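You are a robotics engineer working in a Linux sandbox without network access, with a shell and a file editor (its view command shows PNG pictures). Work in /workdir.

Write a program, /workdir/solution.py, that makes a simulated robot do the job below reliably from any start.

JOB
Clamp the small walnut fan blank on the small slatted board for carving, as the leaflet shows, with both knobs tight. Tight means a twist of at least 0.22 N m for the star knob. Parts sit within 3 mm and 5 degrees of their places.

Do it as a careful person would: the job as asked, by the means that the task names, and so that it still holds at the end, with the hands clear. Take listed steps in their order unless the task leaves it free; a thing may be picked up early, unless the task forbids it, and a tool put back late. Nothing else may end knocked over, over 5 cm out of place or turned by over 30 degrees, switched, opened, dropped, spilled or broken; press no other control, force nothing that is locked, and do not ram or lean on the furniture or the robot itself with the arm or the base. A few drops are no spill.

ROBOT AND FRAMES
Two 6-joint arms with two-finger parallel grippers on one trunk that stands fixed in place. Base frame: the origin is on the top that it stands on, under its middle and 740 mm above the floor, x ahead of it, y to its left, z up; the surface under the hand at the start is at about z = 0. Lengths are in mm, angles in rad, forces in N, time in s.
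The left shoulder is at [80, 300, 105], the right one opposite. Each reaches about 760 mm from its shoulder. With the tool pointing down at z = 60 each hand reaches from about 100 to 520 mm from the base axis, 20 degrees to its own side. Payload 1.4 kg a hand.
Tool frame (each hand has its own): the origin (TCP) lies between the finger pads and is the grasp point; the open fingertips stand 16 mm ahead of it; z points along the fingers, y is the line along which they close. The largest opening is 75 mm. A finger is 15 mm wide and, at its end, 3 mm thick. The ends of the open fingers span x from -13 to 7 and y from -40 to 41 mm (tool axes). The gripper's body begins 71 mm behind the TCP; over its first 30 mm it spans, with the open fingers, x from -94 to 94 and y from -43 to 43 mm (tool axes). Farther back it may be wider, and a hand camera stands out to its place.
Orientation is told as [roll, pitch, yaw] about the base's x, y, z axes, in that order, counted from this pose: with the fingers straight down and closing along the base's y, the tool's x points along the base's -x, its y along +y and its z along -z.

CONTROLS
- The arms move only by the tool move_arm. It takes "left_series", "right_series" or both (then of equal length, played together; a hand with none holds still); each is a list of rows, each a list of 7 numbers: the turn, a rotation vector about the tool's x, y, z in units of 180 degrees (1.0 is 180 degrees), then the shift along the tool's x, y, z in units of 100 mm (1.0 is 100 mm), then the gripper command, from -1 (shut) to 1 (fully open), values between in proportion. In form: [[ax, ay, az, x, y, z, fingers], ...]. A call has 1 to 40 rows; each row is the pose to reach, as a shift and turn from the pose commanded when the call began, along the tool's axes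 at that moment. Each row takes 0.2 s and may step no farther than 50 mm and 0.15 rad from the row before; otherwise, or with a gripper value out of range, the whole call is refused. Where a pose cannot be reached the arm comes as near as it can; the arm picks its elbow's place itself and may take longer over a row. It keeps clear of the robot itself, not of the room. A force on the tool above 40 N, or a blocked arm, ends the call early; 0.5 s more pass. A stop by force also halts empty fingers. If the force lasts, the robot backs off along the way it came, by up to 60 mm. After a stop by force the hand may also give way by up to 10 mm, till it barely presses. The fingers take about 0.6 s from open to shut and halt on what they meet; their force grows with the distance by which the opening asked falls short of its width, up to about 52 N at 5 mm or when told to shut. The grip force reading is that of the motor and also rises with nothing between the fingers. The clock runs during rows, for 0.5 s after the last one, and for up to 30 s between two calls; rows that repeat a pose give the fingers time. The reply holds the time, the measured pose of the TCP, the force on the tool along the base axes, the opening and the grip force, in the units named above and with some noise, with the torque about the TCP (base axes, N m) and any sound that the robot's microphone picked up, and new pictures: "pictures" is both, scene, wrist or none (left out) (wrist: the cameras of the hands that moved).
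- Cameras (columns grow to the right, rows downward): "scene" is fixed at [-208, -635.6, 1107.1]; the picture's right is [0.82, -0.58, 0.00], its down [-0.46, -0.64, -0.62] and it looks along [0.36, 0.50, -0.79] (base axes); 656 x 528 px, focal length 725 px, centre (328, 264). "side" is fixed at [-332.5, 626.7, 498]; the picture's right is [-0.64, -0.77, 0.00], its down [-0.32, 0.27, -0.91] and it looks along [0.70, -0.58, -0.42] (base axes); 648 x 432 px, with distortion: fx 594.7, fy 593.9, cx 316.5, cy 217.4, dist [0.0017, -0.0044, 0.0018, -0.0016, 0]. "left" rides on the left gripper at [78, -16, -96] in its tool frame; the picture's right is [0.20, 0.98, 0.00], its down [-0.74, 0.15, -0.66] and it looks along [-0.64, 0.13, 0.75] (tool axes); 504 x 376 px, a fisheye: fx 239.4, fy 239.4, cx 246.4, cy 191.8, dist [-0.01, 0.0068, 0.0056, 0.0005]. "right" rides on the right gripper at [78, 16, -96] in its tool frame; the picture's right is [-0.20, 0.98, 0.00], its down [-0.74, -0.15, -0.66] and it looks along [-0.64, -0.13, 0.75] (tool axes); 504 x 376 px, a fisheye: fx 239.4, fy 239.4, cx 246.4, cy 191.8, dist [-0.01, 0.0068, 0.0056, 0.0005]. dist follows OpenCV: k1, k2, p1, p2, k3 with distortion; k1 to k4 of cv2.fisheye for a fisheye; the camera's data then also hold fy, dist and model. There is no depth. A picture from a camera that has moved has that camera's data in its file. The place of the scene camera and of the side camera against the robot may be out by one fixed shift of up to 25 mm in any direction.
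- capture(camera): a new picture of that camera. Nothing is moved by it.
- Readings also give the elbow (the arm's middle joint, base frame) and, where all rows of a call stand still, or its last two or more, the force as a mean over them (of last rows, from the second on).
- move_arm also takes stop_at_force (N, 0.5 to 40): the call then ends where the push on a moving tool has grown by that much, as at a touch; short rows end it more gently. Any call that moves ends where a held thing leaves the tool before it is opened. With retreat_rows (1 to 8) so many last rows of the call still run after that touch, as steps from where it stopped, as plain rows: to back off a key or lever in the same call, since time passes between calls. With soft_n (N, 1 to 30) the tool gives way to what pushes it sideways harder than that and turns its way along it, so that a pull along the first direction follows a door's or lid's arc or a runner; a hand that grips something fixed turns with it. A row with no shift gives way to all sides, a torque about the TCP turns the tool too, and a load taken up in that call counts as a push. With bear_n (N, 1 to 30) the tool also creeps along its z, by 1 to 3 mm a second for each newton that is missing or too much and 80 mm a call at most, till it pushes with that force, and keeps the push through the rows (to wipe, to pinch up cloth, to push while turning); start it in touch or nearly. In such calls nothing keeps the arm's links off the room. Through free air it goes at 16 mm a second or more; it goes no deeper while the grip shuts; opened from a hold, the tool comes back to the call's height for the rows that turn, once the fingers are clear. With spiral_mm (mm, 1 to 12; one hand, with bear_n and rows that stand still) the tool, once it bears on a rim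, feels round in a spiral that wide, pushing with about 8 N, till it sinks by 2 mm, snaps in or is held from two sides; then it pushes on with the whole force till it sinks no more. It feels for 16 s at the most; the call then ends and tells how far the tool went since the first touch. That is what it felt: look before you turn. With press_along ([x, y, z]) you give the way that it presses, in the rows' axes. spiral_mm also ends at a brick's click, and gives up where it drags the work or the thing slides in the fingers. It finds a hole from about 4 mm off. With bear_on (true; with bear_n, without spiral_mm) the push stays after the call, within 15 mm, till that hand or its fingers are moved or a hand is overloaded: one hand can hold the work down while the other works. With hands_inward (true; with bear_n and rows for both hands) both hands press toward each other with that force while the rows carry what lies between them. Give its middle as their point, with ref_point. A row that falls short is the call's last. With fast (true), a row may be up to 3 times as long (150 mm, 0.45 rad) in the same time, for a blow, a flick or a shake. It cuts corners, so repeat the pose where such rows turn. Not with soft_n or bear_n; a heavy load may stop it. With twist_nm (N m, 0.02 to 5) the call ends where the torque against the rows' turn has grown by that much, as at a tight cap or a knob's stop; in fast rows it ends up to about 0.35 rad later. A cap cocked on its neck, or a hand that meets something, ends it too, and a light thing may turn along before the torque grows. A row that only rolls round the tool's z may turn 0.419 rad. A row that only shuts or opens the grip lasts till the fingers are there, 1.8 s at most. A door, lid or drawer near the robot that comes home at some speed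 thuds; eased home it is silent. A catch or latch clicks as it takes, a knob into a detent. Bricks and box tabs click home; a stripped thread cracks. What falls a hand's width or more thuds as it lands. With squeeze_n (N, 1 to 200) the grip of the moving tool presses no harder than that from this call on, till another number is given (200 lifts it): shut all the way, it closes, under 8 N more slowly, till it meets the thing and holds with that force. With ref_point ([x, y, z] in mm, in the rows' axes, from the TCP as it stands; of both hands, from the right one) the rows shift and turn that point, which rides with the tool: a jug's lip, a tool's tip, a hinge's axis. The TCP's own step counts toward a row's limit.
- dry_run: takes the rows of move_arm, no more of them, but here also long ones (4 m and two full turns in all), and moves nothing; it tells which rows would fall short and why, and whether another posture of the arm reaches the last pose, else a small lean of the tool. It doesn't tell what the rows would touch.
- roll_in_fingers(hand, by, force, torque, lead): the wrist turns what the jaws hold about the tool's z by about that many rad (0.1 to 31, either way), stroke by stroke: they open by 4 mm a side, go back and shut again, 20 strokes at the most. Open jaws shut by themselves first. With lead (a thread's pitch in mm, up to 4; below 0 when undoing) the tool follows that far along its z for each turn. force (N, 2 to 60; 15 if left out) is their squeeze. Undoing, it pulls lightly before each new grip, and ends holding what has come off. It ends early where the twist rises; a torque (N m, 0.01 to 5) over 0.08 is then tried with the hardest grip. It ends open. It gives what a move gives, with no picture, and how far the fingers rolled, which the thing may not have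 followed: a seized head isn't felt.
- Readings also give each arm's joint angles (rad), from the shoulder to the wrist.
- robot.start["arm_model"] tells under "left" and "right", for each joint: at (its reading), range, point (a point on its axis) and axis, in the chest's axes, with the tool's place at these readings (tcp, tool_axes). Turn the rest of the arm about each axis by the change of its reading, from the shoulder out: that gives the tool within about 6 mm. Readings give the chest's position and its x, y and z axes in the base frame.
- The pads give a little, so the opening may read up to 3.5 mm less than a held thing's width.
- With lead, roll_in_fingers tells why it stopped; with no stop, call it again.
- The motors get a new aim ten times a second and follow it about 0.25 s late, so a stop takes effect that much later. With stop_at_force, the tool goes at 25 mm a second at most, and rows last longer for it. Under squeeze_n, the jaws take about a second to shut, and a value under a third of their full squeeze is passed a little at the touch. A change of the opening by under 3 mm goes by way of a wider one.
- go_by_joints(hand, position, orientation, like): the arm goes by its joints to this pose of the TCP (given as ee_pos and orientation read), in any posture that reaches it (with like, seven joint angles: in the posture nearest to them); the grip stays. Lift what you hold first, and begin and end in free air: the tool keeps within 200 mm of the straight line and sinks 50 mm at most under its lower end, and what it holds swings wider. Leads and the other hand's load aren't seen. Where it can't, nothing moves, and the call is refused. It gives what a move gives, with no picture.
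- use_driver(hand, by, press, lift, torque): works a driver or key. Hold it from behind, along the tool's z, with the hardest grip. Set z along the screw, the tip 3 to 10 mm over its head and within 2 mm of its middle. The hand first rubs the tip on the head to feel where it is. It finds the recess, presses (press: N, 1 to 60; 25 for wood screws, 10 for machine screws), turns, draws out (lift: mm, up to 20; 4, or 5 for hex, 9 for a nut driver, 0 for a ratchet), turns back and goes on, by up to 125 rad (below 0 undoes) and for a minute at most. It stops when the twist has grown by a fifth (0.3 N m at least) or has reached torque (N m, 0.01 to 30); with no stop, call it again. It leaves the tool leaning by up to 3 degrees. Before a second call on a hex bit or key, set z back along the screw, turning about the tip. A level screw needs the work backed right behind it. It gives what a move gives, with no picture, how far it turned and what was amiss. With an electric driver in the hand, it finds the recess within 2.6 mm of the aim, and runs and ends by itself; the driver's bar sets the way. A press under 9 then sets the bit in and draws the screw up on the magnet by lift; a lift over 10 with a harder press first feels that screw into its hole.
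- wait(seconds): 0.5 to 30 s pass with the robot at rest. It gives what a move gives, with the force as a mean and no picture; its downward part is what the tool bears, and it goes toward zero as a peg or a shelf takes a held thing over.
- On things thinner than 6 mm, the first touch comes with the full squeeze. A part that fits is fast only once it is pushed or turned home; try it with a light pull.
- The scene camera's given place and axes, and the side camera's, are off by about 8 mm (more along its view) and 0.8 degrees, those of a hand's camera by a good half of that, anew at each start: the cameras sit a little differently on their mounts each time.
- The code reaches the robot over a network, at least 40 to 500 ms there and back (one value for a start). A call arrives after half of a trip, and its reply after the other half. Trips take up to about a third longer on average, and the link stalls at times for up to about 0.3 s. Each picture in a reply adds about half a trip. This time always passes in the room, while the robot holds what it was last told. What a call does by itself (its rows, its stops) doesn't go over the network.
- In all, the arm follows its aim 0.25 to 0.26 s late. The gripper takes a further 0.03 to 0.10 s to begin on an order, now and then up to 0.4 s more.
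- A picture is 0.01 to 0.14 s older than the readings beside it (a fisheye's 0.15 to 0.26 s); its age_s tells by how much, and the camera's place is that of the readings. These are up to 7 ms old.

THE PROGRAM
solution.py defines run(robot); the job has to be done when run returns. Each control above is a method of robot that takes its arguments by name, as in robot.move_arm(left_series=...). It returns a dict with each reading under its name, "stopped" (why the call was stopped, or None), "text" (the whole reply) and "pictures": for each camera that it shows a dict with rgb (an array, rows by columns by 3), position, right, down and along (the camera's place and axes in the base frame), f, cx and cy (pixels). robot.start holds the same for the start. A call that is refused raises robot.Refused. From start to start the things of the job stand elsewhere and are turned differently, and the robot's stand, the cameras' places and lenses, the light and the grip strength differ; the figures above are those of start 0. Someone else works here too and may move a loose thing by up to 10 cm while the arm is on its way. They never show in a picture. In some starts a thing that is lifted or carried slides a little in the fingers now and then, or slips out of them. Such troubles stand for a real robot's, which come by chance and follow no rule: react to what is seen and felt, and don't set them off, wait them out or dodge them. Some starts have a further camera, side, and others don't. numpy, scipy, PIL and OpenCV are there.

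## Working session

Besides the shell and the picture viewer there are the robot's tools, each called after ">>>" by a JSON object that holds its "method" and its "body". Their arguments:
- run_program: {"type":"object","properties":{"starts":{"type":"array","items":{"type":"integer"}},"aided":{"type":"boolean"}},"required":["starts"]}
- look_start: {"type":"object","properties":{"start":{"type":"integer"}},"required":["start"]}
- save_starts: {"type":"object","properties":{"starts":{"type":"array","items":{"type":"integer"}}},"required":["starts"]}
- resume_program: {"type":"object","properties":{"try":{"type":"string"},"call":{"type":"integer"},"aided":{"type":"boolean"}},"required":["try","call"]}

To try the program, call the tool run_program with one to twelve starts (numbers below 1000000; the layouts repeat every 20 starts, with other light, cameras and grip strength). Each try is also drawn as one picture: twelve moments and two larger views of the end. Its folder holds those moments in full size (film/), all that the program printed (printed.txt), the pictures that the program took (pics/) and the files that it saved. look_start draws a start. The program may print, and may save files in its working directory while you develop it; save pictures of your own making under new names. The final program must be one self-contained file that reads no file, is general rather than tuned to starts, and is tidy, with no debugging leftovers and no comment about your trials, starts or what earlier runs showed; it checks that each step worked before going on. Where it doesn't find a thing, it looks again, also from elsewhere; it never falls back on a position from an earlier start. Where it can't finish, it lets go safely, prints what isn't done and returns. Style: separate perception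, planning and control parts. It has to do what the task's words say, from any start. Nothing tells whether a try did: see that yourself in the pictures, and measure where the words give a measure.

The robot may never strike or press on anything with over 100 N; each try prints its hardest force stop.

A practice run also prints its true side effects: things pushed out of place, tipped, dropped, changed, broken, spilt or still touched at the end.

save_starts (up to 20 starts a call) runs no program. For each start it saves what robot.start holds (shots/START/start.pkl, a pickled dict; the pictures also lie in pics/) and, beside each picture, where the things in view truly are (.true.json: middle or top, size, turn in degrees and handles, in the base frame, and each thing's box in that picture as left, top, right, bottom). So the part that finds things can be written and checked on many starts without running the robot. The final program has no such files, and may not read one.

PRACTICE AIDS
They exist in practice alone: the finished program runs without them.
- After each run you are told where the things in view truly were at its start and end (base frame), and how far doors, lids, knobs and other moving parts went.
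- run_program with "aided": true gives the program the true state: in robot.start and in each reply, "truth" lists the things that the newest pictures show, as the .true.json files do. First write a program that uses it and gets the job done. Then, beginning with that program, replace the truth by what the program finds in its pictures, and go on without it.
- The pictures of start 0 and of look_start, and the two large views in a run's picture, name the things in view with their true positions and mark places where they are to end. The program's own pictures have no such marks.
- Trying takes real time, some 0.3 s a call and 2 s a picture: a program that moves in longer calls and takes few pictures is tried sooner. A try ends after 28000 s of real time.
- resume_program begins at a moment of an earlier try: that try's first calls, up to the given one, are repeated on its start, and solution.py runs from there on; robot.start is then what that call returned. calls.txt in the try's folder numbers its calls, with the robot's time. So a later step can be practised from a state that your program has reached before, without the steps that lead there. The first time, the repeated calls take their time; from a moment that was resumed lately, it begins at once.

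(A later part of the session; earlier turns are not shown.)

```bash
cd /workdir && cat src/e_finding.py
```

```text
from d_calibration import *

# =============================================================================
# Perception: finding the things on the bench
# =============================================================================

BENCH_LOW, BENCH_HIGH = np.array([-60.0, -760.0]), np.array([720.0, 760.0])


def bench_grid(cell):
    return np.stack(np.meshgrid(*map(np.arange, BENCH_LOW, BENCH_HIGH, (cell, cell)), indexing="ij"), -1)


ROBOT_STANDS = Shape().add_solids(prism(circle(55, 12), 0, 100),
                                  *[box(20, 100, y - 105, y + 105, 0, 25) for y in (-300, 300)],
                                  *[prism(circle(50, 12, ARM_BASE[hand][:2]), 0, 110) for hand in HANDS])


class Terrain:
    """A height map of all that stands on the bench."""

    CELL = 2.0
    GRID = bench_grid(CELL)

    def __init__(self, things=(), heights=0.0):
        self.heights = np.full(self.GRID.shape[:2], heights, np.float32)
        self._widened = {}
        for shape, pose in things:
            for solid in shape.solids:
                self._add(solid, pose)

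    def _cells(self, points):
        cells = np.rint((points[..., :2] - BENCH_LOW) / self.CELL).astype(int)
        return np.clip(cells[..., 0], 0, len(self.GRID) - 1), np.clip(cells[..., 1], 0, self.GRID.shape[1] - 1)

    def _add(self, solid, pose):
        area = tuple(slice(cells.min(), cells.max() + 1) for cells in self._cells(apply(pose, solid.vertices)))
        planes = solid.planes @ inv(pose)
        slope = np.where(np.abs(planes[:, 2]) < 1e-6, 1e-6, planes[:, 2])
        levels = -(self.GRID[area] @ planes[:, :2].T + planes[:, 3]) / slope
        top, bottom = levels[..., slope > 0].min(-1), levels[..., slope < 0].max(-1)
        self.heights[area] = np.maximum(self.heights[area], np.where(top >= bottom, top, 0))

    def height(self, points, margin=0):
        """The greatest height within a sideways margin of each point."""
        if margin not in self._widened:
            span = np.arange(-int(margin / self.CELL), int(margin / self.CELL) + 1) * self.CELL
            disc = np.hypot(span, span[:, None]) <= margin + self.CELL / 4
            self._widened[margin] = cv2.dilate(self.heights, disc.astype(np.uint8))
        return self._widened[margin][self._cells(np.asarray(points))]

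    def headroom(self, poses, points, margins):
        """For each margin and pose, the least height of the points above what is beneath them."""
        placed = np.float32(points) @ np.float32(poses[:, :3, :3]).transpose(0, 2, 1) + np.float32(poses[:, None, :3, 3])
        return np.array([(placed[..., 2] - self.height(placed, margin)).min(1) for margin in margins])


def plan_view(views, materials, z, cell):
    """A map of one level, from -1 to 1 by whether it shows the material, and 0 where unseen."""
    grid = bench_grid(cell)
    points = np.dstack([grid, np.full(grid.shape[:2], z)])
    total, weights = np.zeros((2, *grid.shape[:2]))
    for view in views:
        steepness = unit(view.eye - points)[..., 2] ** 4
        both = sample(np.dstack([2 * view.material(*materials) - view.free, view.free]), view.project(points))
        total += steepness * both[..., 0]
        weights += steepness * both[..., 1]
    return (total / (weights + 0.05)).astype(np.float32)


def flat_matches(views, materials, z, covers, reach, cell=5.0):
    """Yields level poses at which a patch of a material fits, the best first, with scores of up to 1.

    covers tells for points in the patch's own frame whether they belong to it.
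    """
    plan = plan_view(views, materials, z, cell)
    span = np.arange(-(reach // cell) - 4, reach // cell + 5) * cell
    offsets = np.stack(np.meshgrid(span, span, indexing="ij"), -1)
    grid, yaws, scores = bench_grid(cell), np.radians(np.arange(0, 360, 4)), []
    for yaw in yaws:
        inside = covers(*np.moveaxis(offsets @ rot(EZ * yaw)[:2, :2], -1, 0)).astype(np.float32)
        around = cv2.dilate(inside, cv2.getStructuringElement(cv2.MORPH_ELLIPSE, (9, 9))) - inside
        scores.append(cv2.filter2D(plan, -1, (inside / inside.sum() - around / around.sum()) / 2))
    best, headings = np.max(scores, axis=0), yaws[np.argmax(scores, axis=0)]
    while best.max() > -1:
        peak = np.unravel_index(best.argmax(), best.shape)
        yield flat_pose(*grid[peak], headings[peak]), best[peak]
        best[np.linalg.norm(grid - grid[peak], axis=-1) < reach] = -1


def find_flat(*patch):
    return next(flat_matches(*patch))


def sees(view, point, distance):
    return np.linalg.norm(view.eye - point) < distance and sample(view.free, view.project(point)) > 0.9


def rough_sightings(views):
    """Sightings of the board by cameras whose poses are only roughly known."""
    def slats(x, y):
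        return (abs(x) < 165) & (abs(y) < 95) & ((abs(x) > 100) | (abs(y + 66) > 10))

    for rough, _ in itertools.islice(flat_matches(views, ["board"], BOARD_TOP, slats, 190), 5):
        useful = [view for view in views if np.linalg.norm(view.eye - rough[:3, 3]) < 400
                  and visible_trace(view, BOARD, rough)[1] > 0.5]
        options = [[s for view in useful if (s := sight_board(view, align_board(view, guess), (12, 0.04)))]
                   for guess in (rough, rough @ flat_pose(0, 0, np.pi))]
        if any(options):
            return max(options, key=lambda option: sum(s.support for s in option)), useful
    return [], []


def find_board(calibration, views):
    """Finds the board in views of arms that are not yet calibrated, and calibrates them on it."""
    sightings, useful = rough_sightings(views)
    if not sightings:
        return False
    clearest = max(sightings, key=lambda s: s.support)
    board = clearest.view.pose @ clearest.board
    calibration.board = flat_pose(*board[:2, 3], yaw_of(board))
    calibration.sightings = sightings
    calibration.solve((100, 50, 20, 10, 5, 5))
    calibration.sightings = [s for view in useful
                             if (s := sight_board(calibration.place(view), calibration.board, (5, 0.02)))]
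    calibration.solve((20, 10, 5))
    return True


def best_views(views, point, count, distance=520):
    """Views that show a point: the nearest first, then others from unlike directions."""
    left, chosen = [view for view in views if sees(view, point, distance)], []
    while left and len(chosen) < count:
        chosen.append(max(left, key=lambda view: min([angle_between(view.eye - point, other.eye - point)
                                                      for other in chosen] + [0.6])
                          * sample(view.free, view.project(point) + circle(22, 8)).mean() ** 2
                          / np.linalg.norm(view.eye - point) ** 2))
        left.remove(chosen[-1])
    return chosen


def vacant(point, things):
    return all(shape.distance(apply(inv(pose), point)) > 6 for shape, pose in things)


def find_leaflet(views, others):
    rough, score = find_flat(views, ["paper"], 0, lambda x, y: (abs(x) < 215) & (y > 0) & (y < 60), 225)
    if score < 0.3:
        return []
    if rough[:3, 1] @ rough[:3, 3] < 0:
        rough = rough @ flat_pose(0, 60, np.pi)
    views = sorted(views, key=lambda view: np.linalg.norm(view.eye - rough[:3, 3]))[:14]
    prior = near(rough, [20, 20, 0.1, 0.005, 0.001, 0.05])
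    return [(LEAFLET, fit_shape(LEAFLET, rough, views, prior, (12, 8, 5, 3, 2), others).pose)]


def find_tray(shape, materials, covers, views, others):
    for rough, score in flat_matches(views, materials, TRAY_TOP, covers, shape.radius):
        if score < 0.3:
            break
        if vacant(rough[:3, 3], others) and (seeing := best_views(views, rough[:3, 3], 4)):
            fit = max((fit_shape(shape, pose, seeing, near(pose, [8, 8, 0.1, 0.001, 0.001, 0.05]), (8, 5, 3, 2))
                       for pose in (rough, rough @ flat_pose(0, 0, np.pi))), key=lambda fit: fit.quality)
            if fit.quality > 0.4:
                return [(shape, fit.pose)]
    return []


def find_trays(views, others):
    def felt_round_rack(x, y):
        return (abs(x) < 107) & (abs(y) < 97) & ((abs(x) > 85) | (abs(y + 71) > 17))

    large = find_tray(TRAYS[0], ["felt", "walnut"], felt_round_rack, views, others)
    return large + find_tray(TRAYS[1], ["felt", "purple"], lambda x, y: (abs(x) < 92) & (abs(y) < 67), views, others + large)


def find_cloth(views, screens, cell=10.0):
    """A height map of the cloths: heaps that slope up from their edges, as high as the views leave room for."""
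    cloths = [name for name in MATERIALS if "cloth" in name]
    footprint = ndimage.binary_opening(ndimage.binary_fill_holes(plan_view(views, cloths, 5, cell) > 0), np.ones((4, 4)))
    levels = np.arange(10, 121, 10.0)
    points = np.vstack([at_height(bench_grid(cell)[footprint], z) for z in levels])
    clear = np.zeros(len(points))
    for view in views:
        cloth = cv2.dilate(cv2.morphologyEx(view.material(*cloths), cv2.MORPH_CLOSE, np.ones((9, 9))), None)
        other = cv2.blur(view.material("wood", "felt", "board", "paper", "walnut") * (cloth < 0.5), (5, 5))
        through = sample(other, view.project(points)) > 0.6
        for shape, pose in screens:
            through &= ~shape.hides(apply(inv(pose), view.eye), apply(inv(pose), points), 10)
        clear += through
    heights = np.zeros(footprint.shape, np.float32)
    heights[footprint] = (levels[:, None] * (clear.reshape(len(levels), -1) < 1)).max(0).clip(10)
    heights = np.minimum(heights, 1.5 * cell * ndimage.distance_transform_edt(footprint))
    return cv2.resize(heights, Terrain.GRID.shape[1::-1], interpolation=cv2.INTER_NEAREST)


def roundness_map(views, z, radius, cell):
    """A map of one level by how clearly a wooden ball of that radius is outlined there."""
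    grid = bench_grid(cell)
    points = np.dstack([grid, np.full(grid.shape[:2], z)])
    total, weights = np.zeros((2, *grid.shape[:2]))
    for view in views:
        ranges = np.linalg.norm(view.eye - points, axis=-1)
        close = ranges < 420
        centres, sizes = view.project(points[close]), view.focal[0] * radius / ranges[close, None]
        outline, seen = 0, 0
        for spoke, doubled in zip(circle(1, 12), circle(1, 6)):
            response = np.dstack([cv2.dilate(view.grain @ np.float32(doubled) * view.free, np.ones((5, 5))), view.free])
            ends = sample(response, np.array([centres + sizes * spoke, centres - sizes * spoke]))
            outline, seen = outline + np.sqrt(ends[..., 0].clip(0).prod(0)) / 6, seen + ends[..., 1].prod(0) / 6
        wood = sample(cv2.blur(view.material("wood"), (11, 11)), centres)
        weight = seen ** 4 * (200 / ranges[close]) ** 2
        total[close] += weight * outline * wood ** 2
        weights[close] += weight
    return (total / (weights + 0.1)).astype(np.float32)


def likely_points(kind, views, ground, cell=4.0):
    """Points where the middle of such a part may be, the likeliest first."""
    grid, found = bench_grid(cell), []
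    for z in (16, 30, 44):
        if kind is DOG:
            evidence = roundness_map(views, z, 13.5, cell) * (ground.height(grid, 6) < z - 8)
        else:
            evidence = cv2.GaussianBlur(plan_view(views, [kind.material], z, cell).clip(0), (0, 0), kind.shape.radius / 3 / cell)
        peaks = (evidence == cv2.dilate(evidence, np.ones((7, 7)))) & (evidence > 0.07)
        found += [(value, np.r_[point, z]) for value, point in zip(evidence[peaks], grid[peaks])]
    points = []
    for _, point in sorted(found, key=lambda pair: -pair[0]):
        if all(np.linalg.norm((point - other)[:2]) > 22 for other in points):
            points.append(point)
    return points


def match_shifts(view, cues, shape, pose, shifts, others=()):
    """How well the shape's outline matches the view after each shift; cues are its grain and material."""
    line, _ = visible_trace(view, shape, pose, others, masked=False)
    line = line[line.outline | (line.edges[:, 15] == PAINTED)]
    line = line[::len(line.pixels) // 40 + 1]
    middle = apply(pose, shape.centre)
    pixels = line.pixels + (view.project(middle + shifts) - view.project(middle))[:, None]
    x, y = line.normals.T
    on, inside = sample(cues, pixels), sample(cues, pixels - 2.5 * line.normals)
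    return (np.sqrt((on[..., 0] * (x * x - y * y) + on[..., 1] * 2 * x * y).clip(0)) * inside[..., 2]).sum(1) / max(len(x), 1)


def refine_part(kind, pose, views, others, spread=(4, 4, 3, 0.08, 0.08, 0.2), reaches=(5, 4, 3, 2, 2)):
    middle = frame(None, apply(pose, kind.shape.centre))
    return fit_shape(kind.shape, pose, views, near(pose, spread, middle), reaches, others)


def cue_image(view, kind, masked=True):
    cues = np.dstack([cv2.GaussianBlur(view.grain, (0, 0), 1.0), likeness(view.colour, np.float32(MATERIALS[kind.material]))])
    return cues * view.free[..., None] if masked else cues


def foot_levels(kind, point, ground):
    """The heights at which the lowest point of a part near a point may be; a dog may stand in a hole."""
    around = np.vstack([circle(radius, 8, point[:2]) for radius in (4, 0.7 * kind.shape.radius)])
    heights = np.unique(ground.height(around).round())
    levels = heights[np.diff(heights, prepend=-9) > 2]
    return np.r_[levels, levels[-1] - DOG_PEG] if kind is DOG and levels[-1] > DOG_PEG else levels


def settled(kind, pose, ground):
    """The nearest pose in which the part rests squarely on a level; the pose itself if none is near."""
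    rests = unit(np.vstack([kind.spins[:, :3, :3] @ down for down in (*kind.downs, -EZ)]))
    down = -pose[2, :3]
    rest = rests[np.argmax(rests @ down)]
    if angle_between(rest, down) > 4 / kind.shape.radius:
        return pose
    R = pose[:3, :3] @ Rotation.align_vectors([down], [rest])[0].as_matrix()
    middle = apply(pose, kind.shape.centre)
    square = frame(R, middle - R @ kind.shape.centre)
    gap = min(foot_levels(kind, middle, ground) - apply(square, kind.shape.vertices)[:, 2].min(), key=abs)
    return shifted(square, EZ * gap) if abs(gap) < 4 else pose


def best_fit_near(kind, point, views, ground, others):
    """The best fit of a part near a point, out of all the ways in which it may lie there."""
    views = best_views(views, point, 4)
    if not views:
        return None
    span = np.arange(-15, 15.1, 2.5)
    shifts = np.array(list(itertools.product(span, span, foot_levels(kind, point, ground))))
    cues = [cue_image(view, kind) for view in views[:3]]
    guesses = []
    for down in {*kind.downs, (0, 0, -1)}:
        ranked = []
        for pose in frame(None, [*point[:2], 0]) @ kind.headings(down, 24):
            scores = sum(match_shifts(view, cue, kind.shape, pose, shifts) for view, cue in zip(views, cues))
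            ranked.append((scores.max(), shifted(pose, shifts[scores.argmax()])))
        guesses += sorted(ranked, key=lambda pair: -pair[0])[:3]
    guesses.sort(key=lambda pair: -pair[0])
    return max((refine_part(kind, pose, views, others) for score, pose in guesses[:6] if score >= 0.75 * guesses[0][0]),
               key=lambda fit: fit.quality)


def identify(kind, point, views, ground, others):
    """Like best_fit_near, with a second search round the first fit where that lies far from the point."""
    fit = best_fit_near(kind, point, views, ground, others)
    if fit is None or np.linalg.norm((apply(fit.pose, kind.shape.centre) - point)[:2]) < 11:
        return fit
    second = best_fit_near(kind, apply(fit.pose, kind.shape.centre), views, ground, others)
    return second if second and second.quality > fit.quality else fit


def find_fan(views, ground, others):
    rough, score = max((find_flat(views, ["walnut"], z + FAN_HEIGHT, lambda x, y: (y > 0) & (abs(np.hypot(x, y) - 72) < 28), 100)
                        for z in (0, BOARD_TOP)), key=lambda pair: pair[1])
    views = best_views(views, apply(rough, FAN.shape.centre), 4)
    if score < 0.15 or not views:
        return None
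    levels = np.unique((ground.height(apply(rough, FAN.shape.vertices)) / 3).round() * 3)
    return max((refine_part(FAN, shifted(rough, EZ * z), views, others, (8, 8, 5, 0.05, 0.05, 0.1), (12, 8, 5, 3, 2, 2))
                for z in levels), key=lambda fit: fit.quality)


def convincing(kind, fit):
    return fit is not None and fit.support > 20 and fit.quality > (0.47 if kind is DOG else 0.58)


def overlaps(kind, pose, things):
    skin = apply(pose, kind.shape.edges[:, :3] - 2 * kind.shape.edges[:, 12:15])
    return any((shape.distance(apply(inv(other), skin)) < 0).mean() > 0.1 for shape, other in things)


def supported(kind, pose, ground):
    """Whether the part rests on what is beneath it, neither floating nor sunk into it."""
    points = kind.shape.edges[:, :3]
    if kind is DOG and pose[2, 2] > 0.98 and ground.height(circle(13, 8, pose[:2, 3])).min() > DOG_PEG:
        return pose[2, 3] - ground.height(pose[:3, 3]) > -DOG_PEG - 4
    gaps = apply(pose, points)[:, 2] - ground.height(apply(pose, points))
    return np.percentile(gaps, 10) > -4 and ground.headroom(pose[None], points, (4,))[0, 0] < 6


def find_parts(kind, views, ground, others, count, centre=None, within=np.inf):
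    """The poses of up to count parts of a kind, besides the known others."""
    if kind is FAN:
        fit = find_fan(views, ground, others)
        return [settled(kind, fit.pose, ground)] if convincing(kind, fit) else []
    points = [point for point in likely_points(kind, views, ground) if vacant(point, others)
              and (centre is None or np.linalg.norm((point - centre)[:2]) < within)]
    fits = [identify(kind, point, views, ground, others) for point in points[:count + 4]]
    found = []
    for fit in sorted((fit for fit in fits if convincing(kind, fit)), key=lambda fit: -fit.quality):
        if supported(kind, fit.pose, ground) and not overlaps(kind, fit.pose, others + found):
            found.append((kind.shape, settled(kind, fit.pose, ground)))
    return [pose for _, pose in found[:count]]


def in_place(kind, pose, place, rise=0.0):
    """Whether a measured pose is well within the job's tolerance of a place, or of one up to rise above it."""
    offset = inv(place) @ pose
    shift = apply(offset, kind.shape.centre) - kind.shape.centre
    shift[2] -= np.clip(shift[2], 0, rise)
    if kind.folds > 1:
        return np.linalg.norm(shift) < 4 and angle_between(offset[:3, 2], EZ) < np.radians(9)
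    return np.linalg.norm(shift) < 2.8 and np.linalg.norm(rotvec(offset)) < np.radians(3.5)


def slid_poses(kind, view, held, fingers):
    """The likeliest poses of a part that may have slid and turned between the pads."""
    cues, guesses = cue_image(view, kind, masked=False), []
    shifts = np.array(list(itertools.product(np.arange(-12, 12.1), [0], [-2, 0, 2]))) @ view.tool[:3, :3].T
    for slide, turn in itertools.product(range(-5, 16, 5), np.radians(range(-24, 25, 6))):
        pose = view.tool @ frame(rot(EY * turn), EZ * slide) @ held
        scores = match_shifts(view, cues, kind.shape, pose, shifts, fingers)
        guesses.append((scores.max() - 0.1 * abs(turn), shifted(pose, shifts[scores.argmax()])))
    return [pose for _, pose in sorted(guesses, key=lambda pair: -pair[0])[:5]]


def find_in_hand(kind, view, held):
    """The fit of a part that was gripped in the pose `held`, and whether it has clearly slid since."""
    pieces = [piece for side in (1, -1) for piece in finger_pieces(side, view.opening + 4)]
    fingers = [(Shape().add_solids(*pieces), view.tool)]

    def refine(pose, turning):
        prior = near(pose, (2, 0.7, 2, 0.015, turning, 0.02), view.tool)
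        return fit_shape(kind.shape, pose, [view], prior, others=fingers, slack=0.01, masked=False)

    kept = refine(view.tool @ held, 0.02)
    slid = max((refine(pose, 0.05) for pose in slid_poses(kind, view, held, fingers)), key=lambda fit: fit.rough_quality)
    global DBG;DBG=kept,slid
    return (slid, True) if slid.rough_quality > kept.rough_quality + 0.12 else (kept, False)
```

```bash
cd /workdir && cat src/c_vision.py src/g_grasps.py
```

```text
from b_models import *

# =============================================================================
# Perception: pictures, and fitting shapes to them
# =============================================================================


def sample(image, pixels):
    """Bilinear samples of an image at an array of (column, row) pairs."""
    flat = np.asarray(pixels, np.float32).reshape(-1, 2)
    padded = np.zeros((-(-max(len(flat), 1) // 1000), 1000, 2), np.float32)
    padded.reshape(-1, 2)[:len(flat)] = flat
    values = cv2.remap(image, padded, None, cv2.INTER_LINEAR).reshape(-1, *image.shape[2:])
    return values[:len(flat)].reshape(np.shape(pixels)[:-1] + image.shape[2:])


def log_colour(rgb):
    red, green, blue = np.moveaxis(np.log(rgb + 4), -1, 0)
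    return np.stack([red - green, blue - green, green], -1)


def likeness(colour, bounds):
    """From 0 to 1, how well colours lie within a material's bounds; glare, their fourth value, bleaches them."""
    glare = colour[..., 3]
    inside = [np.minimum(colour[..., k] - bounds[..., k, 0] + below * glare,
                         bounds[..., k, 1] - colour[..., k] + above * glare) / softness
              for k, (softness, below, above) in enumerate(((0.04, 0.1, 0), (0.05, 0, 0.09), (0.25, 0, 0)))]
    return np.clip(np.min(inside, axis=0) + 0.5, 0, 1)


def bench_colour(pictures):
    """The colour of the bench top as one camera renders it."""
    colours = np.concatenate([log_colour(cv2.blur(p["rgb"].astype(np.float32), (3, 3))[::4, ::4]).reshape(-1, 3)
                              for p in pictures])
    warmth = colours[:, 0] - colours[:, 1]
    bright = colours[:, 2] > np.percentile(colours[:, 2], 50)
    return np.median(colours[bright & (warmth > 0.25) & (warmth < 0.9)], axis=0)


class View:
    """One picture of a hand's fisheye camera; pose is the best estimate of where it stood."""

    def __init__(self, hand, picture, joints, swing_lag, opening, bench):
        self.hand, self.picture, self.opening, self.bench = hand, picture, opening, bench
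        self.joints, self.swing_lag = joints, swing_lag
        self.mount = CAMERA_MOUNT[hand]
        self.pose = forward(hand, joints) @ self.mount
        self.focal = np.array([picture["f"], picture["fy"]])
        self.middle = np.array([picture["cx"], picture["cy"]])
        self.size = picture["rgb"].shape[:2]

    @property
    def eye(self):
        return self.pose[:3, 3]

    @property
    def tool(self):
        return self.pose @ inv(self.mount)

    def _bend(self, angle):
        return angle * np.polyval([*self.picture["dist"][::-1], 1], angle ** 2)

    def lens(self, points):
        """The pixels of points given in the camera's frame."""
        across = np.maximum(np.hypot(points[..., 0], points[..., 1]), 1e-9)
        scale = self._bend(np.arctan2(across, points[..., 2])) / across
        return self.middle + self.focal * points[..., :2] * scale[..., None]

    def project(self, points):
        return self.lens(apply(inv(self.pose), points))

    def on_level(self, pixels, z):
        """Where the sight lines through pixels meet a level plane."""
        offset = (np.asarray(pixels, float) - self.middle) / self.focal
        table = np.linspace(0, 1.6, 200)
        angle = np.interp(np.linalg.norm(offset, axis=-1, keepdims=True), self._bend(table), table)
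        rays = np.concatenate([unit(offset) * np.sin(angle), np.cos(angle)], -1) @ self.pose[:3, :3].T
        return self.eye + rays * ((z - self.eye[2]) / np.minimum(rays[..., 2:], -0.02))

    @cached_property
    def image(self):
        return cv2.GaussianBlur(self.picture["rgb"].astype(np.float32), (0, 0), 0.7)

    @cached_property
    def colour(self):
        smooth = cv2.GaussianBlur(self.image, (0, 0), 0.6)
        return np.dstack([log_colour(smooth) - np.float32(self.bench), np.clip((smooth[..., 0] - 225) / 25, 0, 1)])

    def material(self, *names):
        return np.max([likeness(self.colour, np.float32(MATERIALS[name])) for name in names], axis=0) * self.free

    @cached_property
    def free(self):
        """1 where the picture shows the room, 0 on the gripper and beyond the lens's rim."""
        mask = np.zeros(self.size, np.uint8)
        cv2.circle(mask, tuple(int(c) for c in self.middle), int(self.focal[0] * 1.07), 1, -1)
        mask[[0, -1]] = mask[:, [0, -1]] = 0
        for piece in finger_pieces(1, self.opening) + finger_pieces(-1, self.opening) + palm_pieces()[:1]:
            corners = apply(inv(self.mount), piece.reshape(-1, 3))
            between = (corners[:, None] + corners[None]).reshape(-1, 3) / 2
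            cv2.fillConvexPoly(mask, cv2.convexHull(self.lens(between).astype(np.int32)), 0)
        return cv2.erode(mask, np.ones((7, 7), np.uint8)).astype(np.float32)

    @cached_property
    def grain(self):
        """The direction of edges as a doubled-angle vector whose length saturates with contrast."""
        bright = np.log(self.image + 15)
        gx, gy = (cv2.Sobel(bright, -1, *order) / 8 for order in ((1, 0), (0, 1)))
        vector = np.dstack([(gx * gx - gy * gy).mean(2), (2 * gx * gy).mean(2)])
        vector /= (gx * gx + gy * gy).mean(2, keepdims=True) + 0.022 ** 2
        return cv2.GaussianBlur(vector, (0, 0), 0.6)

    def place(self, pose, mount):
        self.pose = pose
        if np.abs(mount - self.mount).max() > 0.5:
            vars(self).pop("free", None)
            vars(self).pop("grain", None)
        self.mount = mount


@dataclass
class Trace:
    """The edges of a shape as one view should show them."""
    edges: np.ndarray
    outline: np.ndarray
    pixels: np.ndarray
    normals: np.ndarray

    def __getitem__(self, keep):
        return Trace(self.edges[keep], self.outline[keep], self.pixels[keep], self.normals[keep])


def trace(view, shape, pose):
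    local = inv(view.pose) @ pose
    eye = inv(local)[:3, 3]
    edges, outline = shape.edges_seen_from(eye)
    points = edges[:, :3]
    beside = points[outline] + 1.5 * edges[outline, 12:15]
    outline[outline] = ~shape.hides(eye, eye + 3 * (beside - eye), 0) if shape.radius < 120 else True
    pixels, ahead, outward = view.lens(apply(local, np.array([points, points + 0.2 * edges[:, 3:6],
                                                               points + 0.2 * edges[:, 12:15]])))
    normals = unit(ahead - pixels) @ [[0, 1], [-1, 0]]
    normals *= np.sign((normals * (outward - pixels)).sum(1, keepdims=True))
    return Trace(edges, outline, pixels, normals)


def visible_trace(view, shape, pose, others=(), masked=True):
    """The trace without what the gripper or other (shape, pose) pairs cover."""
    full = trace(view, shape, pose)
    keep = sample(view.free, full.pixels) > 0.9 if masked else np.ones(len(full.pixels), bool)
    for other, other_pose in others:
        keep &= ~other.hides(apply(inv(other_pose), view.eye), apply(inv(other_pose) @ pose, full.edges[:, :3]), 1.5)
    return full[keep], keep.sum() / max(len(keep), 1)


def find_edges(view, line, reach):
    """For each point of a trace, the offset (px) of the likeliest edge across it, and its strength."""
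    steps = np.arange(-reach - 2.5, reach + 2.6, 0.5)
    across = line.pixels[:, None] + line.normals[:, None] * steps[:, None]
    along = line.normals[:, None] @ [[0, 1], [-1, 0]]
    profile = sum(sample(view.image, across + k * along) for k in (-1, 0, 1)) / 3
    drop = (profile[:, 3:-5] - profile[:, 5:-3]) / (np.sqrt(profile.mean((1, 2), keepdims=True) + 15) * 11)
    contrast = np.sqrt((drop ** 2).mean(2))
    own = likeness(sample(view.colour, across), MATERIAL_BOUNDS[line.edges[:, 16].astype(int), None])
    fitting = own[:, :-8] * np.where(line.outline[:, None], 1 - 0.6 * own[:, 8:], own[:, 8:])
    marked = line.edges[:, 15] >= PAINTED
    contrast[marked], fitting[marked] = np.maximum(drop[marked].mean(2), 0), 1
    before, here, after = contrast[:, :-2], contrast[:, 1:-1], contrast[:, 2:]
    nearness = np.exp(-0.5 * (steps[5:-5] / reach) ** 2)
    merit = np.sqrt(here) * (here >= before) * (here > after) * (0.1 + fitting[:, 1:-1]) * nearness
    best = np.arange(len(merit)), merit.argmax(1)
    bend = np.minimum(before[best] - 2 * here[best] + after[best], -1e-9)
    offset = steps[5:-5][best[1]] + 0.25 * np.clip((before[best] - after[best]) / bend, -1, 1)
    strength = np.clip(here[best] / 0.02 - 0.4, 0, 1) * (merit[best] > 0) * np.clip(0.3 + 2 * fitting[:, 1:-1][best], 0, 1)
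    return offset, strength


@dataclass
class Fit:
    """support counts the edge points that were met; the qualities are shares of all, met closely or roughly."""
    pose: np.ndarray
    quality: float
    rough_quality: float
    support: float
    information: np.ndarray


def fit_shape(shape, pose, views, prior, reaches=(5, 4, 3, 2, 2), others=(), slack=0.8, masked=True):
    """Moves a shape until its edges lie on those in the views.

    prior maps a pose to residuals in units of their spread; slack (px) is how far each
    view as a whole may be out. The information refers to a step in the shape's frame.
    """
    drift = np.zeros(2 * len(views))
    for reach in reaches:
        rows, misses, strengths = [], [], []
        for k, view in enumerate(views):
            line, _ = visible_trace(view, shape, pose, others, masked)
            if reach > 2.5:
                line = line[line.edges[:, 15] != GROOVE]
            local, points = inv(view.pose) @ pose, line.edges[:, :3]
            moved = np.array([points + 0.01 * axis for axis in np.eye(3)]
                             + [points + 1e-4 * np.cross(axis, points) for axis in np.eye(3)])
            slope = ((view.lens(apply(local, moved)) - line.pixels) * line.normals).sum(2).T
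            block = np.zeros((len(points), 6 + len(drift)))
            block[:, :6] = slope / np.repeat([0.01, 1e-4], 3)
            block[:, 6 + 2 * k:8 + 2 * k] = line.normals
            line.pixels = line.pixels + drift[2 * k:2 * k + 2]
            offset, strength = find_edges(view, line, reach)
            trust = np.where(line.outline | (line.edges[:, 15] == PAINTED), 1.0, 0.4)
            rows.append(block)
            misses.append(offset)
            strengths.append(np.c_[strength, trust])
        A, miss, (strength, trust) = np.vstack(rows), np.concatenate(misses), np.vstack(strengths).T
        base = prior(pose)
        P = np.zeros((len(base) + len(drift), A.shape[1]))
        P[:len(base), :6] = np.array([prior(pose @ step_pose(1e-4 * axis)) - base for axis in np.eye(6)]).T / 1e-4
        P[len(base):, 6:] = np.eye(len(drift)) / slack
        pull = P.T @ np.r_[base, drift / slack]
        step = np.zeros(A.shape[1])
        for scale in (0.6 * reach, 0.35 * reach, 0.22 * reach):
            weight = strength * trust / (1 + ((A @ step - miss) / scale) ** 2) / max(0.8, scale) ** 2
            normal = A.T @ (A * weight[:, None])
            step = np.linalg.solve(normal + P.T @ P + 1e-6 * np.eye(len(step)), A.T @ (weight * miss) - pull)
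        pose, drift = pose @ step_pose(step[:6]), drift + step[6:]
    support, rough = ((strength * trust * np.exp(-0.5 * ((A @ step - miss) / width) ** 2)).sum() for width in (0.7, 1.8))
    return Fit(pose, support / max(trust.sum(), 10), rough / max(trust.sum(), 10), support, normal[:6, :6])


def near(pose, spread, about=None):
    """A prior that holds a pose near this one; spread is along the axes of the frame `about`."""
    link = np.eye(4) if about is None else inv(pose) @ about
    home = inv(pose @ link)
    return lambda other: pose_step(home @ other @ link) / spread
from f_routes import *

# =============================================================================
# Planning: how to hold a part, and where to set it down for another hold
# =============================================================================

HOVER = 36.0
REGRASP_COST = 4.0
PICK_GAPS, RELEASE_GAP = (22.0, 11.0, 9.0), 11.0
LOBE, STROKE_OPENING = np.pi / 3, 50.0


@dataclass
class Grasp:
    """The tool's pose in a part's frame; fitting tells whether the part can be fitted so."""
    tool: np.ndarray
    width: float
    cost: float
    fitting: bool


def pinches(kind, point, across, width, cost, fitting_lean, depths=(4, 9, 12), leans=range(-180, 180, 10), back=0):
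    """Grasps that close on a point along one line, leaning (degrees) about that line."""
    straight = -EZ if abs(across[2]) < 0.5 else EY
    for sign, lean, depth in itertools.product((1, -1), leans, depths):
        y = sign * np.asarray(across, float)
        z = rot(y * np.radians(lean)) @ straight
        R = np.c_[np.cross(y, z), y, z]
        tool = frame(R, point - R @ [-back, 0, depth])
        if kind.shape.distance(apply(tool, gripper_points("left", width + 5))).min() > 1:
            yield Grasp(tool, width, cost + 0.25 * max(depth - 9, 0) + 0.03 * depth, abs(lean) <= fitting_lean)


@cache
def grasps_of(kind):
    if kind is DOG:
        families = [pinches(kind, EZ * z, EY, 24, cost, 70) for z, cost in ((28, 0), (32, 0.5))]
        families.append(pinches(kind, EZ * 7, EY, 13.5, 0.5, -1, (9, 12)))
    elif kind is CLAMP:
        middle = CLAMP_HEIGHT - CLAMP_BAR / 2
        families = [pinches(kind, (x, 0, middle), EY, 22, abs(x) / 30, 60) for x in (-27, -13, 0, 15, 34)]
        families += [pinches(kind, (x, 0, middle), EZ, 12, 0.5, -1, (4, 9, 16)) for x in (-8, 13, 34)]
        families.append(pinches(kind, (-28, 0, CLAMP_HEIGHT / 2), EZ, 34, 1, -1, (9, 16)))
    elif kind is KNOB:
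        star = EZ * (KNOB_HUB + KNOB_HEIGHT) / 2
        families = [pinches(kind, star, EY, 32, 0, 30), pinches(kind, star, EX, 36.6, 1, -1),
                    pinches(kind, EZ * 5, EX, 18.2, 1, -1, (12,))]
    else:
        radii = at_height(circle(1, 36)[1:18], 0)
        families = [pinches(kind, r * (FAN_INNER + FAN_OUTER) / 2 + EZ * FAN_HEIGHT / 2, r, 58, 2 * r[0] ** 2, 40,
                            (10,), range(-40, 41, 10), 5) for r in radii]
    return list(itertools.chain(*families))


@cache
def grasp_tools(kind):
    """The tool's poses in the part's frame, by grasp and spin."""
    return kind.spins @ np.array([grasp.tool for grasp in grasps_of(kind)])[:, None]


def opening_for(grasp_width, gap):
    return min(grasp_width + gap, FULL_OPENING)


def rate_clearance(terrain, tools, points):
    """The cost of bringing the gripper's points so near to things; infinite where they touch."""
    costs = np.full(len(tools), np.inf)
    lowest = (tools[:, 2, :3] @ points[ConvexHull(points).vertices].T).min(1) + tools[:, 2, 3]
    for chunk in np.array_split(np.flatnonzero(lowest > 1.5), len(tools) // 500 + 1):
        tight, snug, wide = terrain.headroom(tools[chunk], points, (2, 6, 12))
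        costs[chunk] = np.where(tight < 1.5, np.inf, 1 / tight.clip(1) + 1.2 * (snug < 1) + 0.4 * (wide < 1))
    return costs


def rate_tools(arm, terrain, tools, openings):
    """The cost of coming straight down to each tool pose; infinite where that cannot be done."""
    shape, openings = tools.shape[:-2], np.broadcast_to(openings, tools.shape[:-2]).ravel()
    tools = tools.reshape(-1, 4, 4)
    costs = np.full(len(tools), np.inf, np.float32)
    index = np.flatnonzero((tools[:, 2, 2] < -0.3) & (np.abs(tools[:, 2, 1]) < 0.55))
    index = index[joint_room(arm.rough_joints(tools[index])) > 0]
    for opening in np.unique(openings):
        same = index[openings[index] == opening]
        costs[same] = rate_clearance(terrain, tools[same], gripper_points(arm.hand, opening))
    clear = tools[np.isfinite(costs)]
    room = np.minimum(*(posture_room(arm.hand, arm.joints(frame(None, EZ * z) @ clear)) for z in (0, HOVER)))
    costs[np.isfinite(costs)] += (np.where(room > 0.02, 0.03 / room.clip(0.02), np.inf)
                                  + 1.5 * (1 + clear[:, 2, 2]) + 3 * np.abs(clear[:, 2, 1]))
    return costs.reshape(shape)


def rate_grasps(arm, terrain, kind, poses, gap):
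    """Costs by pose of the part, grasp and spin."""
    openings = np.array([[opening_for(grasp.width, gap)] for grasp in grasps_of(kind)])
    return np.concatenate([rate_tools(arm, terrain, some[:, None, None] @ grasp_tools(kind), openings)
                           for some in np.array_split(np.asarray(poses), len(poses) // 10 + 1)])


def free_spots(terrain, kind, level, count):
    """A few points of one level, well spread, with room round them for a part and the hand."""
    grid = Terrain.GRID[::5, ::5].reshape(-1, 2)
    room = Terrain.CELL * ndimage.distance_transform_edt(abs(terrain.heights - level) < 1.5)[::5, ::5].ravel()
    reach = np.array([np.linalg.norm(grid - ARM_BASE[hand][:2], axis=1) for hand in HANDS])
    usable = ((room > min(kind.shape.radius + 10, 55)) & (grid[:, 0] > 135) & (np.abs(grid[:, 1]) < 350)
              & (abs(reach.min(0) - 290) < 130))
    merit = np.where(usable, room.clip(0, 70) - 0.12 * reach.max(0) + 0.2 * grid[:, 0].clip(0, 200), -np.inf)
    spots = []
    while len(spots) < count and np.isfinite(merit.max()):
        spots.append(np.r_[grid[merit.argmax()], level])
        merit[np.linalg.norm(grid - spots[-1][:2], axis=1) < 70] = -np.inf
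    return spots


def stopovers_for(terrain, kind):
    """Pairs of poses: one in which the part may be set down, and the one in which it then rests."""
    spots = free_spots(terrain, kind, 0, 6) + free_spots(terrain, kind, TRAY_TOP, 2)
    pairs = np.array([frame(None, spot) @ pair for spot in spots
                      for put, rest in (*zip(kind.downs, kind.downs), *kind.settlings)
                      for pair in zip(kind.headings(put, 12), itertools.cycle(kind.headings(rest, 12)))])
    pairs = pairs.reshape(-1, 2, 4, 4)
    return pairs[terrain.headroom(pairs[:, 0], kind.shape.edges[:, :3], (10,))[0] > -1.5]


@dataclass
class Transfer:
    """One pick and place. start and end are poses of the part, spun to suit the grasp.

    goal numbers the goal at which it ends, and is None for a stopover.
    """
    hand: str
    grasp: Grasp
    opening: float
    start: np.ndarray
    end: np.ndarray
    goal: int
    cost: float


class TransferPlanner:
    """Finds the cheapest chain of picks and places that brings a part to one of its goals.

    Picks that resemble one of the shunned tool poses cost more.
    """

    def __init__(self, arms, terrain, kind, pose, goals, shunned=()):
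        self.arms, self.terrain, self.kind, self.grasps = arms, terrain, kind, grasps_of(kind)
        self.pose, self.goals, self.ends = pose, goals, list(goals)
        self.holding = np.array([grasp.cost for grasp in self.grasps])
        # As a last resort, the tapered fingers are slipped into gaps that are barely wide enough.
        shaved = Terrain(heights=ndimage.grey_erosion(terrain.heights, 3))
        self.picking = np.concatenate([self._rate(ground, [pose], gap) + cost for ground, gap, cost
                                       in zip((terrain, terrain, shaved), PICK_GAPS, (0, 1, 9))])
        tools = pose @ grasp_tools(kind)
        for tool in shunned:
            self.picking += 2 * (np.abs(tools[..., :3, 1] @ tool[:3, 1]) > 0.9) + (tools[..., :3, 2] @ tool[:3, 2] > 0.97)
        self.placing = self._rate(terrain, goals, RELEASE_GAP)
        self.placing[:, :, [not grasp.fitting for grasp in self.grasps]] = np.inf
        if kind is KNOB:
            free = np.isfinite(self.placing)
            self.placing += (3 - (free & np.roll(free, 1, 3)).sum(3, keepdims=True)).clip(0)

    def _rate(self, terrain, poses, gap):
        """Costs by pose, hand, grasp and spin."""
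        return np.stack([rate_grasps(self.arms[hand], terrain, self.kind, poses, gap) for hand in HANDS], 1)

    def add_stopovers(self):
        stopovers = stopovers_for(self.terrain, self.kind)
        if not len(stopovers):
            return
        poses, index = np.unique(np.concatenate(stopovers), axis=0, return_inverse=True)
        costs, (put, rest) = self._rate(self.terrain, poses, PICK_GAPS[0]), index.reshape(-1, 2).T
        finishing, putting, taking = self.placing.min((0, 3)), costs.min(3)[put], costs.min(3)[rest]
        onward = np.full(len(put), np.inf)
        for _ in range(4):
            held = np.minimum(finishing, (putting + onward[:, None, None]).min(0)) + self.holding
            onward = REGRASP_COST + (taking + held).min((1, 2))
        self.ends += list(poses[put])
        self.placing = np.concatenate([self.placing, costs[put] + onward[:, None, None, None]])

    def first_transfer(self):
        totals = self.picking.min((0, 3)) + self.holding + self.placing.min((0, 3))
        hand, grasp = np.unravel_index(totals.argmin(), totals.shape)
        (gap, first), (end, last) = (divmod(costs[:, hand, grasp].argmin(), self.kind.folds)
                                     for costs in (self.picking, self.placing))
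        return Transfer(HANDS[hand], self.grasps[grasp], opening_for(self.grasps[grasp].width, PICK_GAPS[gap]),
                        self.pose @ self.kind.spins[first], self.ends[end] @ self.kind.spins[last],
                        end if end < len(self.goals) else None, totals.min())


def plan_transfer(planners):
    """The key of the planner with the cheapest chain, and the first transfer of that chain."""
    if min(planner.first_transfer().cost for planner in planners.values()) > REGRASP_COST + 1.5:
        for planner in planners.values():
            planner.add_stopovers()
    return min(((key, planner.first_transfer()) for key, planner in planners.items()), key=lambda pair: pair[1].cost)


def widest_stroke(arm, terrain, knob, tool):
    """The least and greatest turn of a knob's pose between which a tool fixed in its frame is free."""
    turns = np.radians(np.arange(-360, 360, 5))
    tools = knob @ np.array([flat_pose(0, 0, turn) for turn in turns]) @ tool
    runs, count = ndimage.label(np.isfinite(rate_tools(arm, terrain, tools, STROKE_OPENING)))
    widest = turns[runs == 1 + np.bincount(runs)[1:].argmax()] if count else np.zeros(1)
    return widest[0], widest[-1]


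@dataclass
class Stroke:
    """The hand grips the knob at the turn `last + span` from its seat's heading and turns it to `last`."""
    hand: str
    grasp: Grasp
    last: float
    span: float


def plan_stroke(arms, terrain, seat):
    """The hand and grasp that turn a knob farthest at a time."""
    strokes = []
    for hand, grasp in itertools.product(HANDS, grasps_of(KNOB)):
        if grasp.fitting:
            last, first = widest_stroke(arms[hand], terrain, seat, grasp.tool)
            strokes.append(Stroke(hand, grasp, last, (first - last + 1e-6) // LOBE * LOBE))
    return max(strokes, key=lambda stroke: stroke.span * (1 - 0.7 * abs(stroke.grasp.tool[2, 0])) - stroke.grasp.cost)
```

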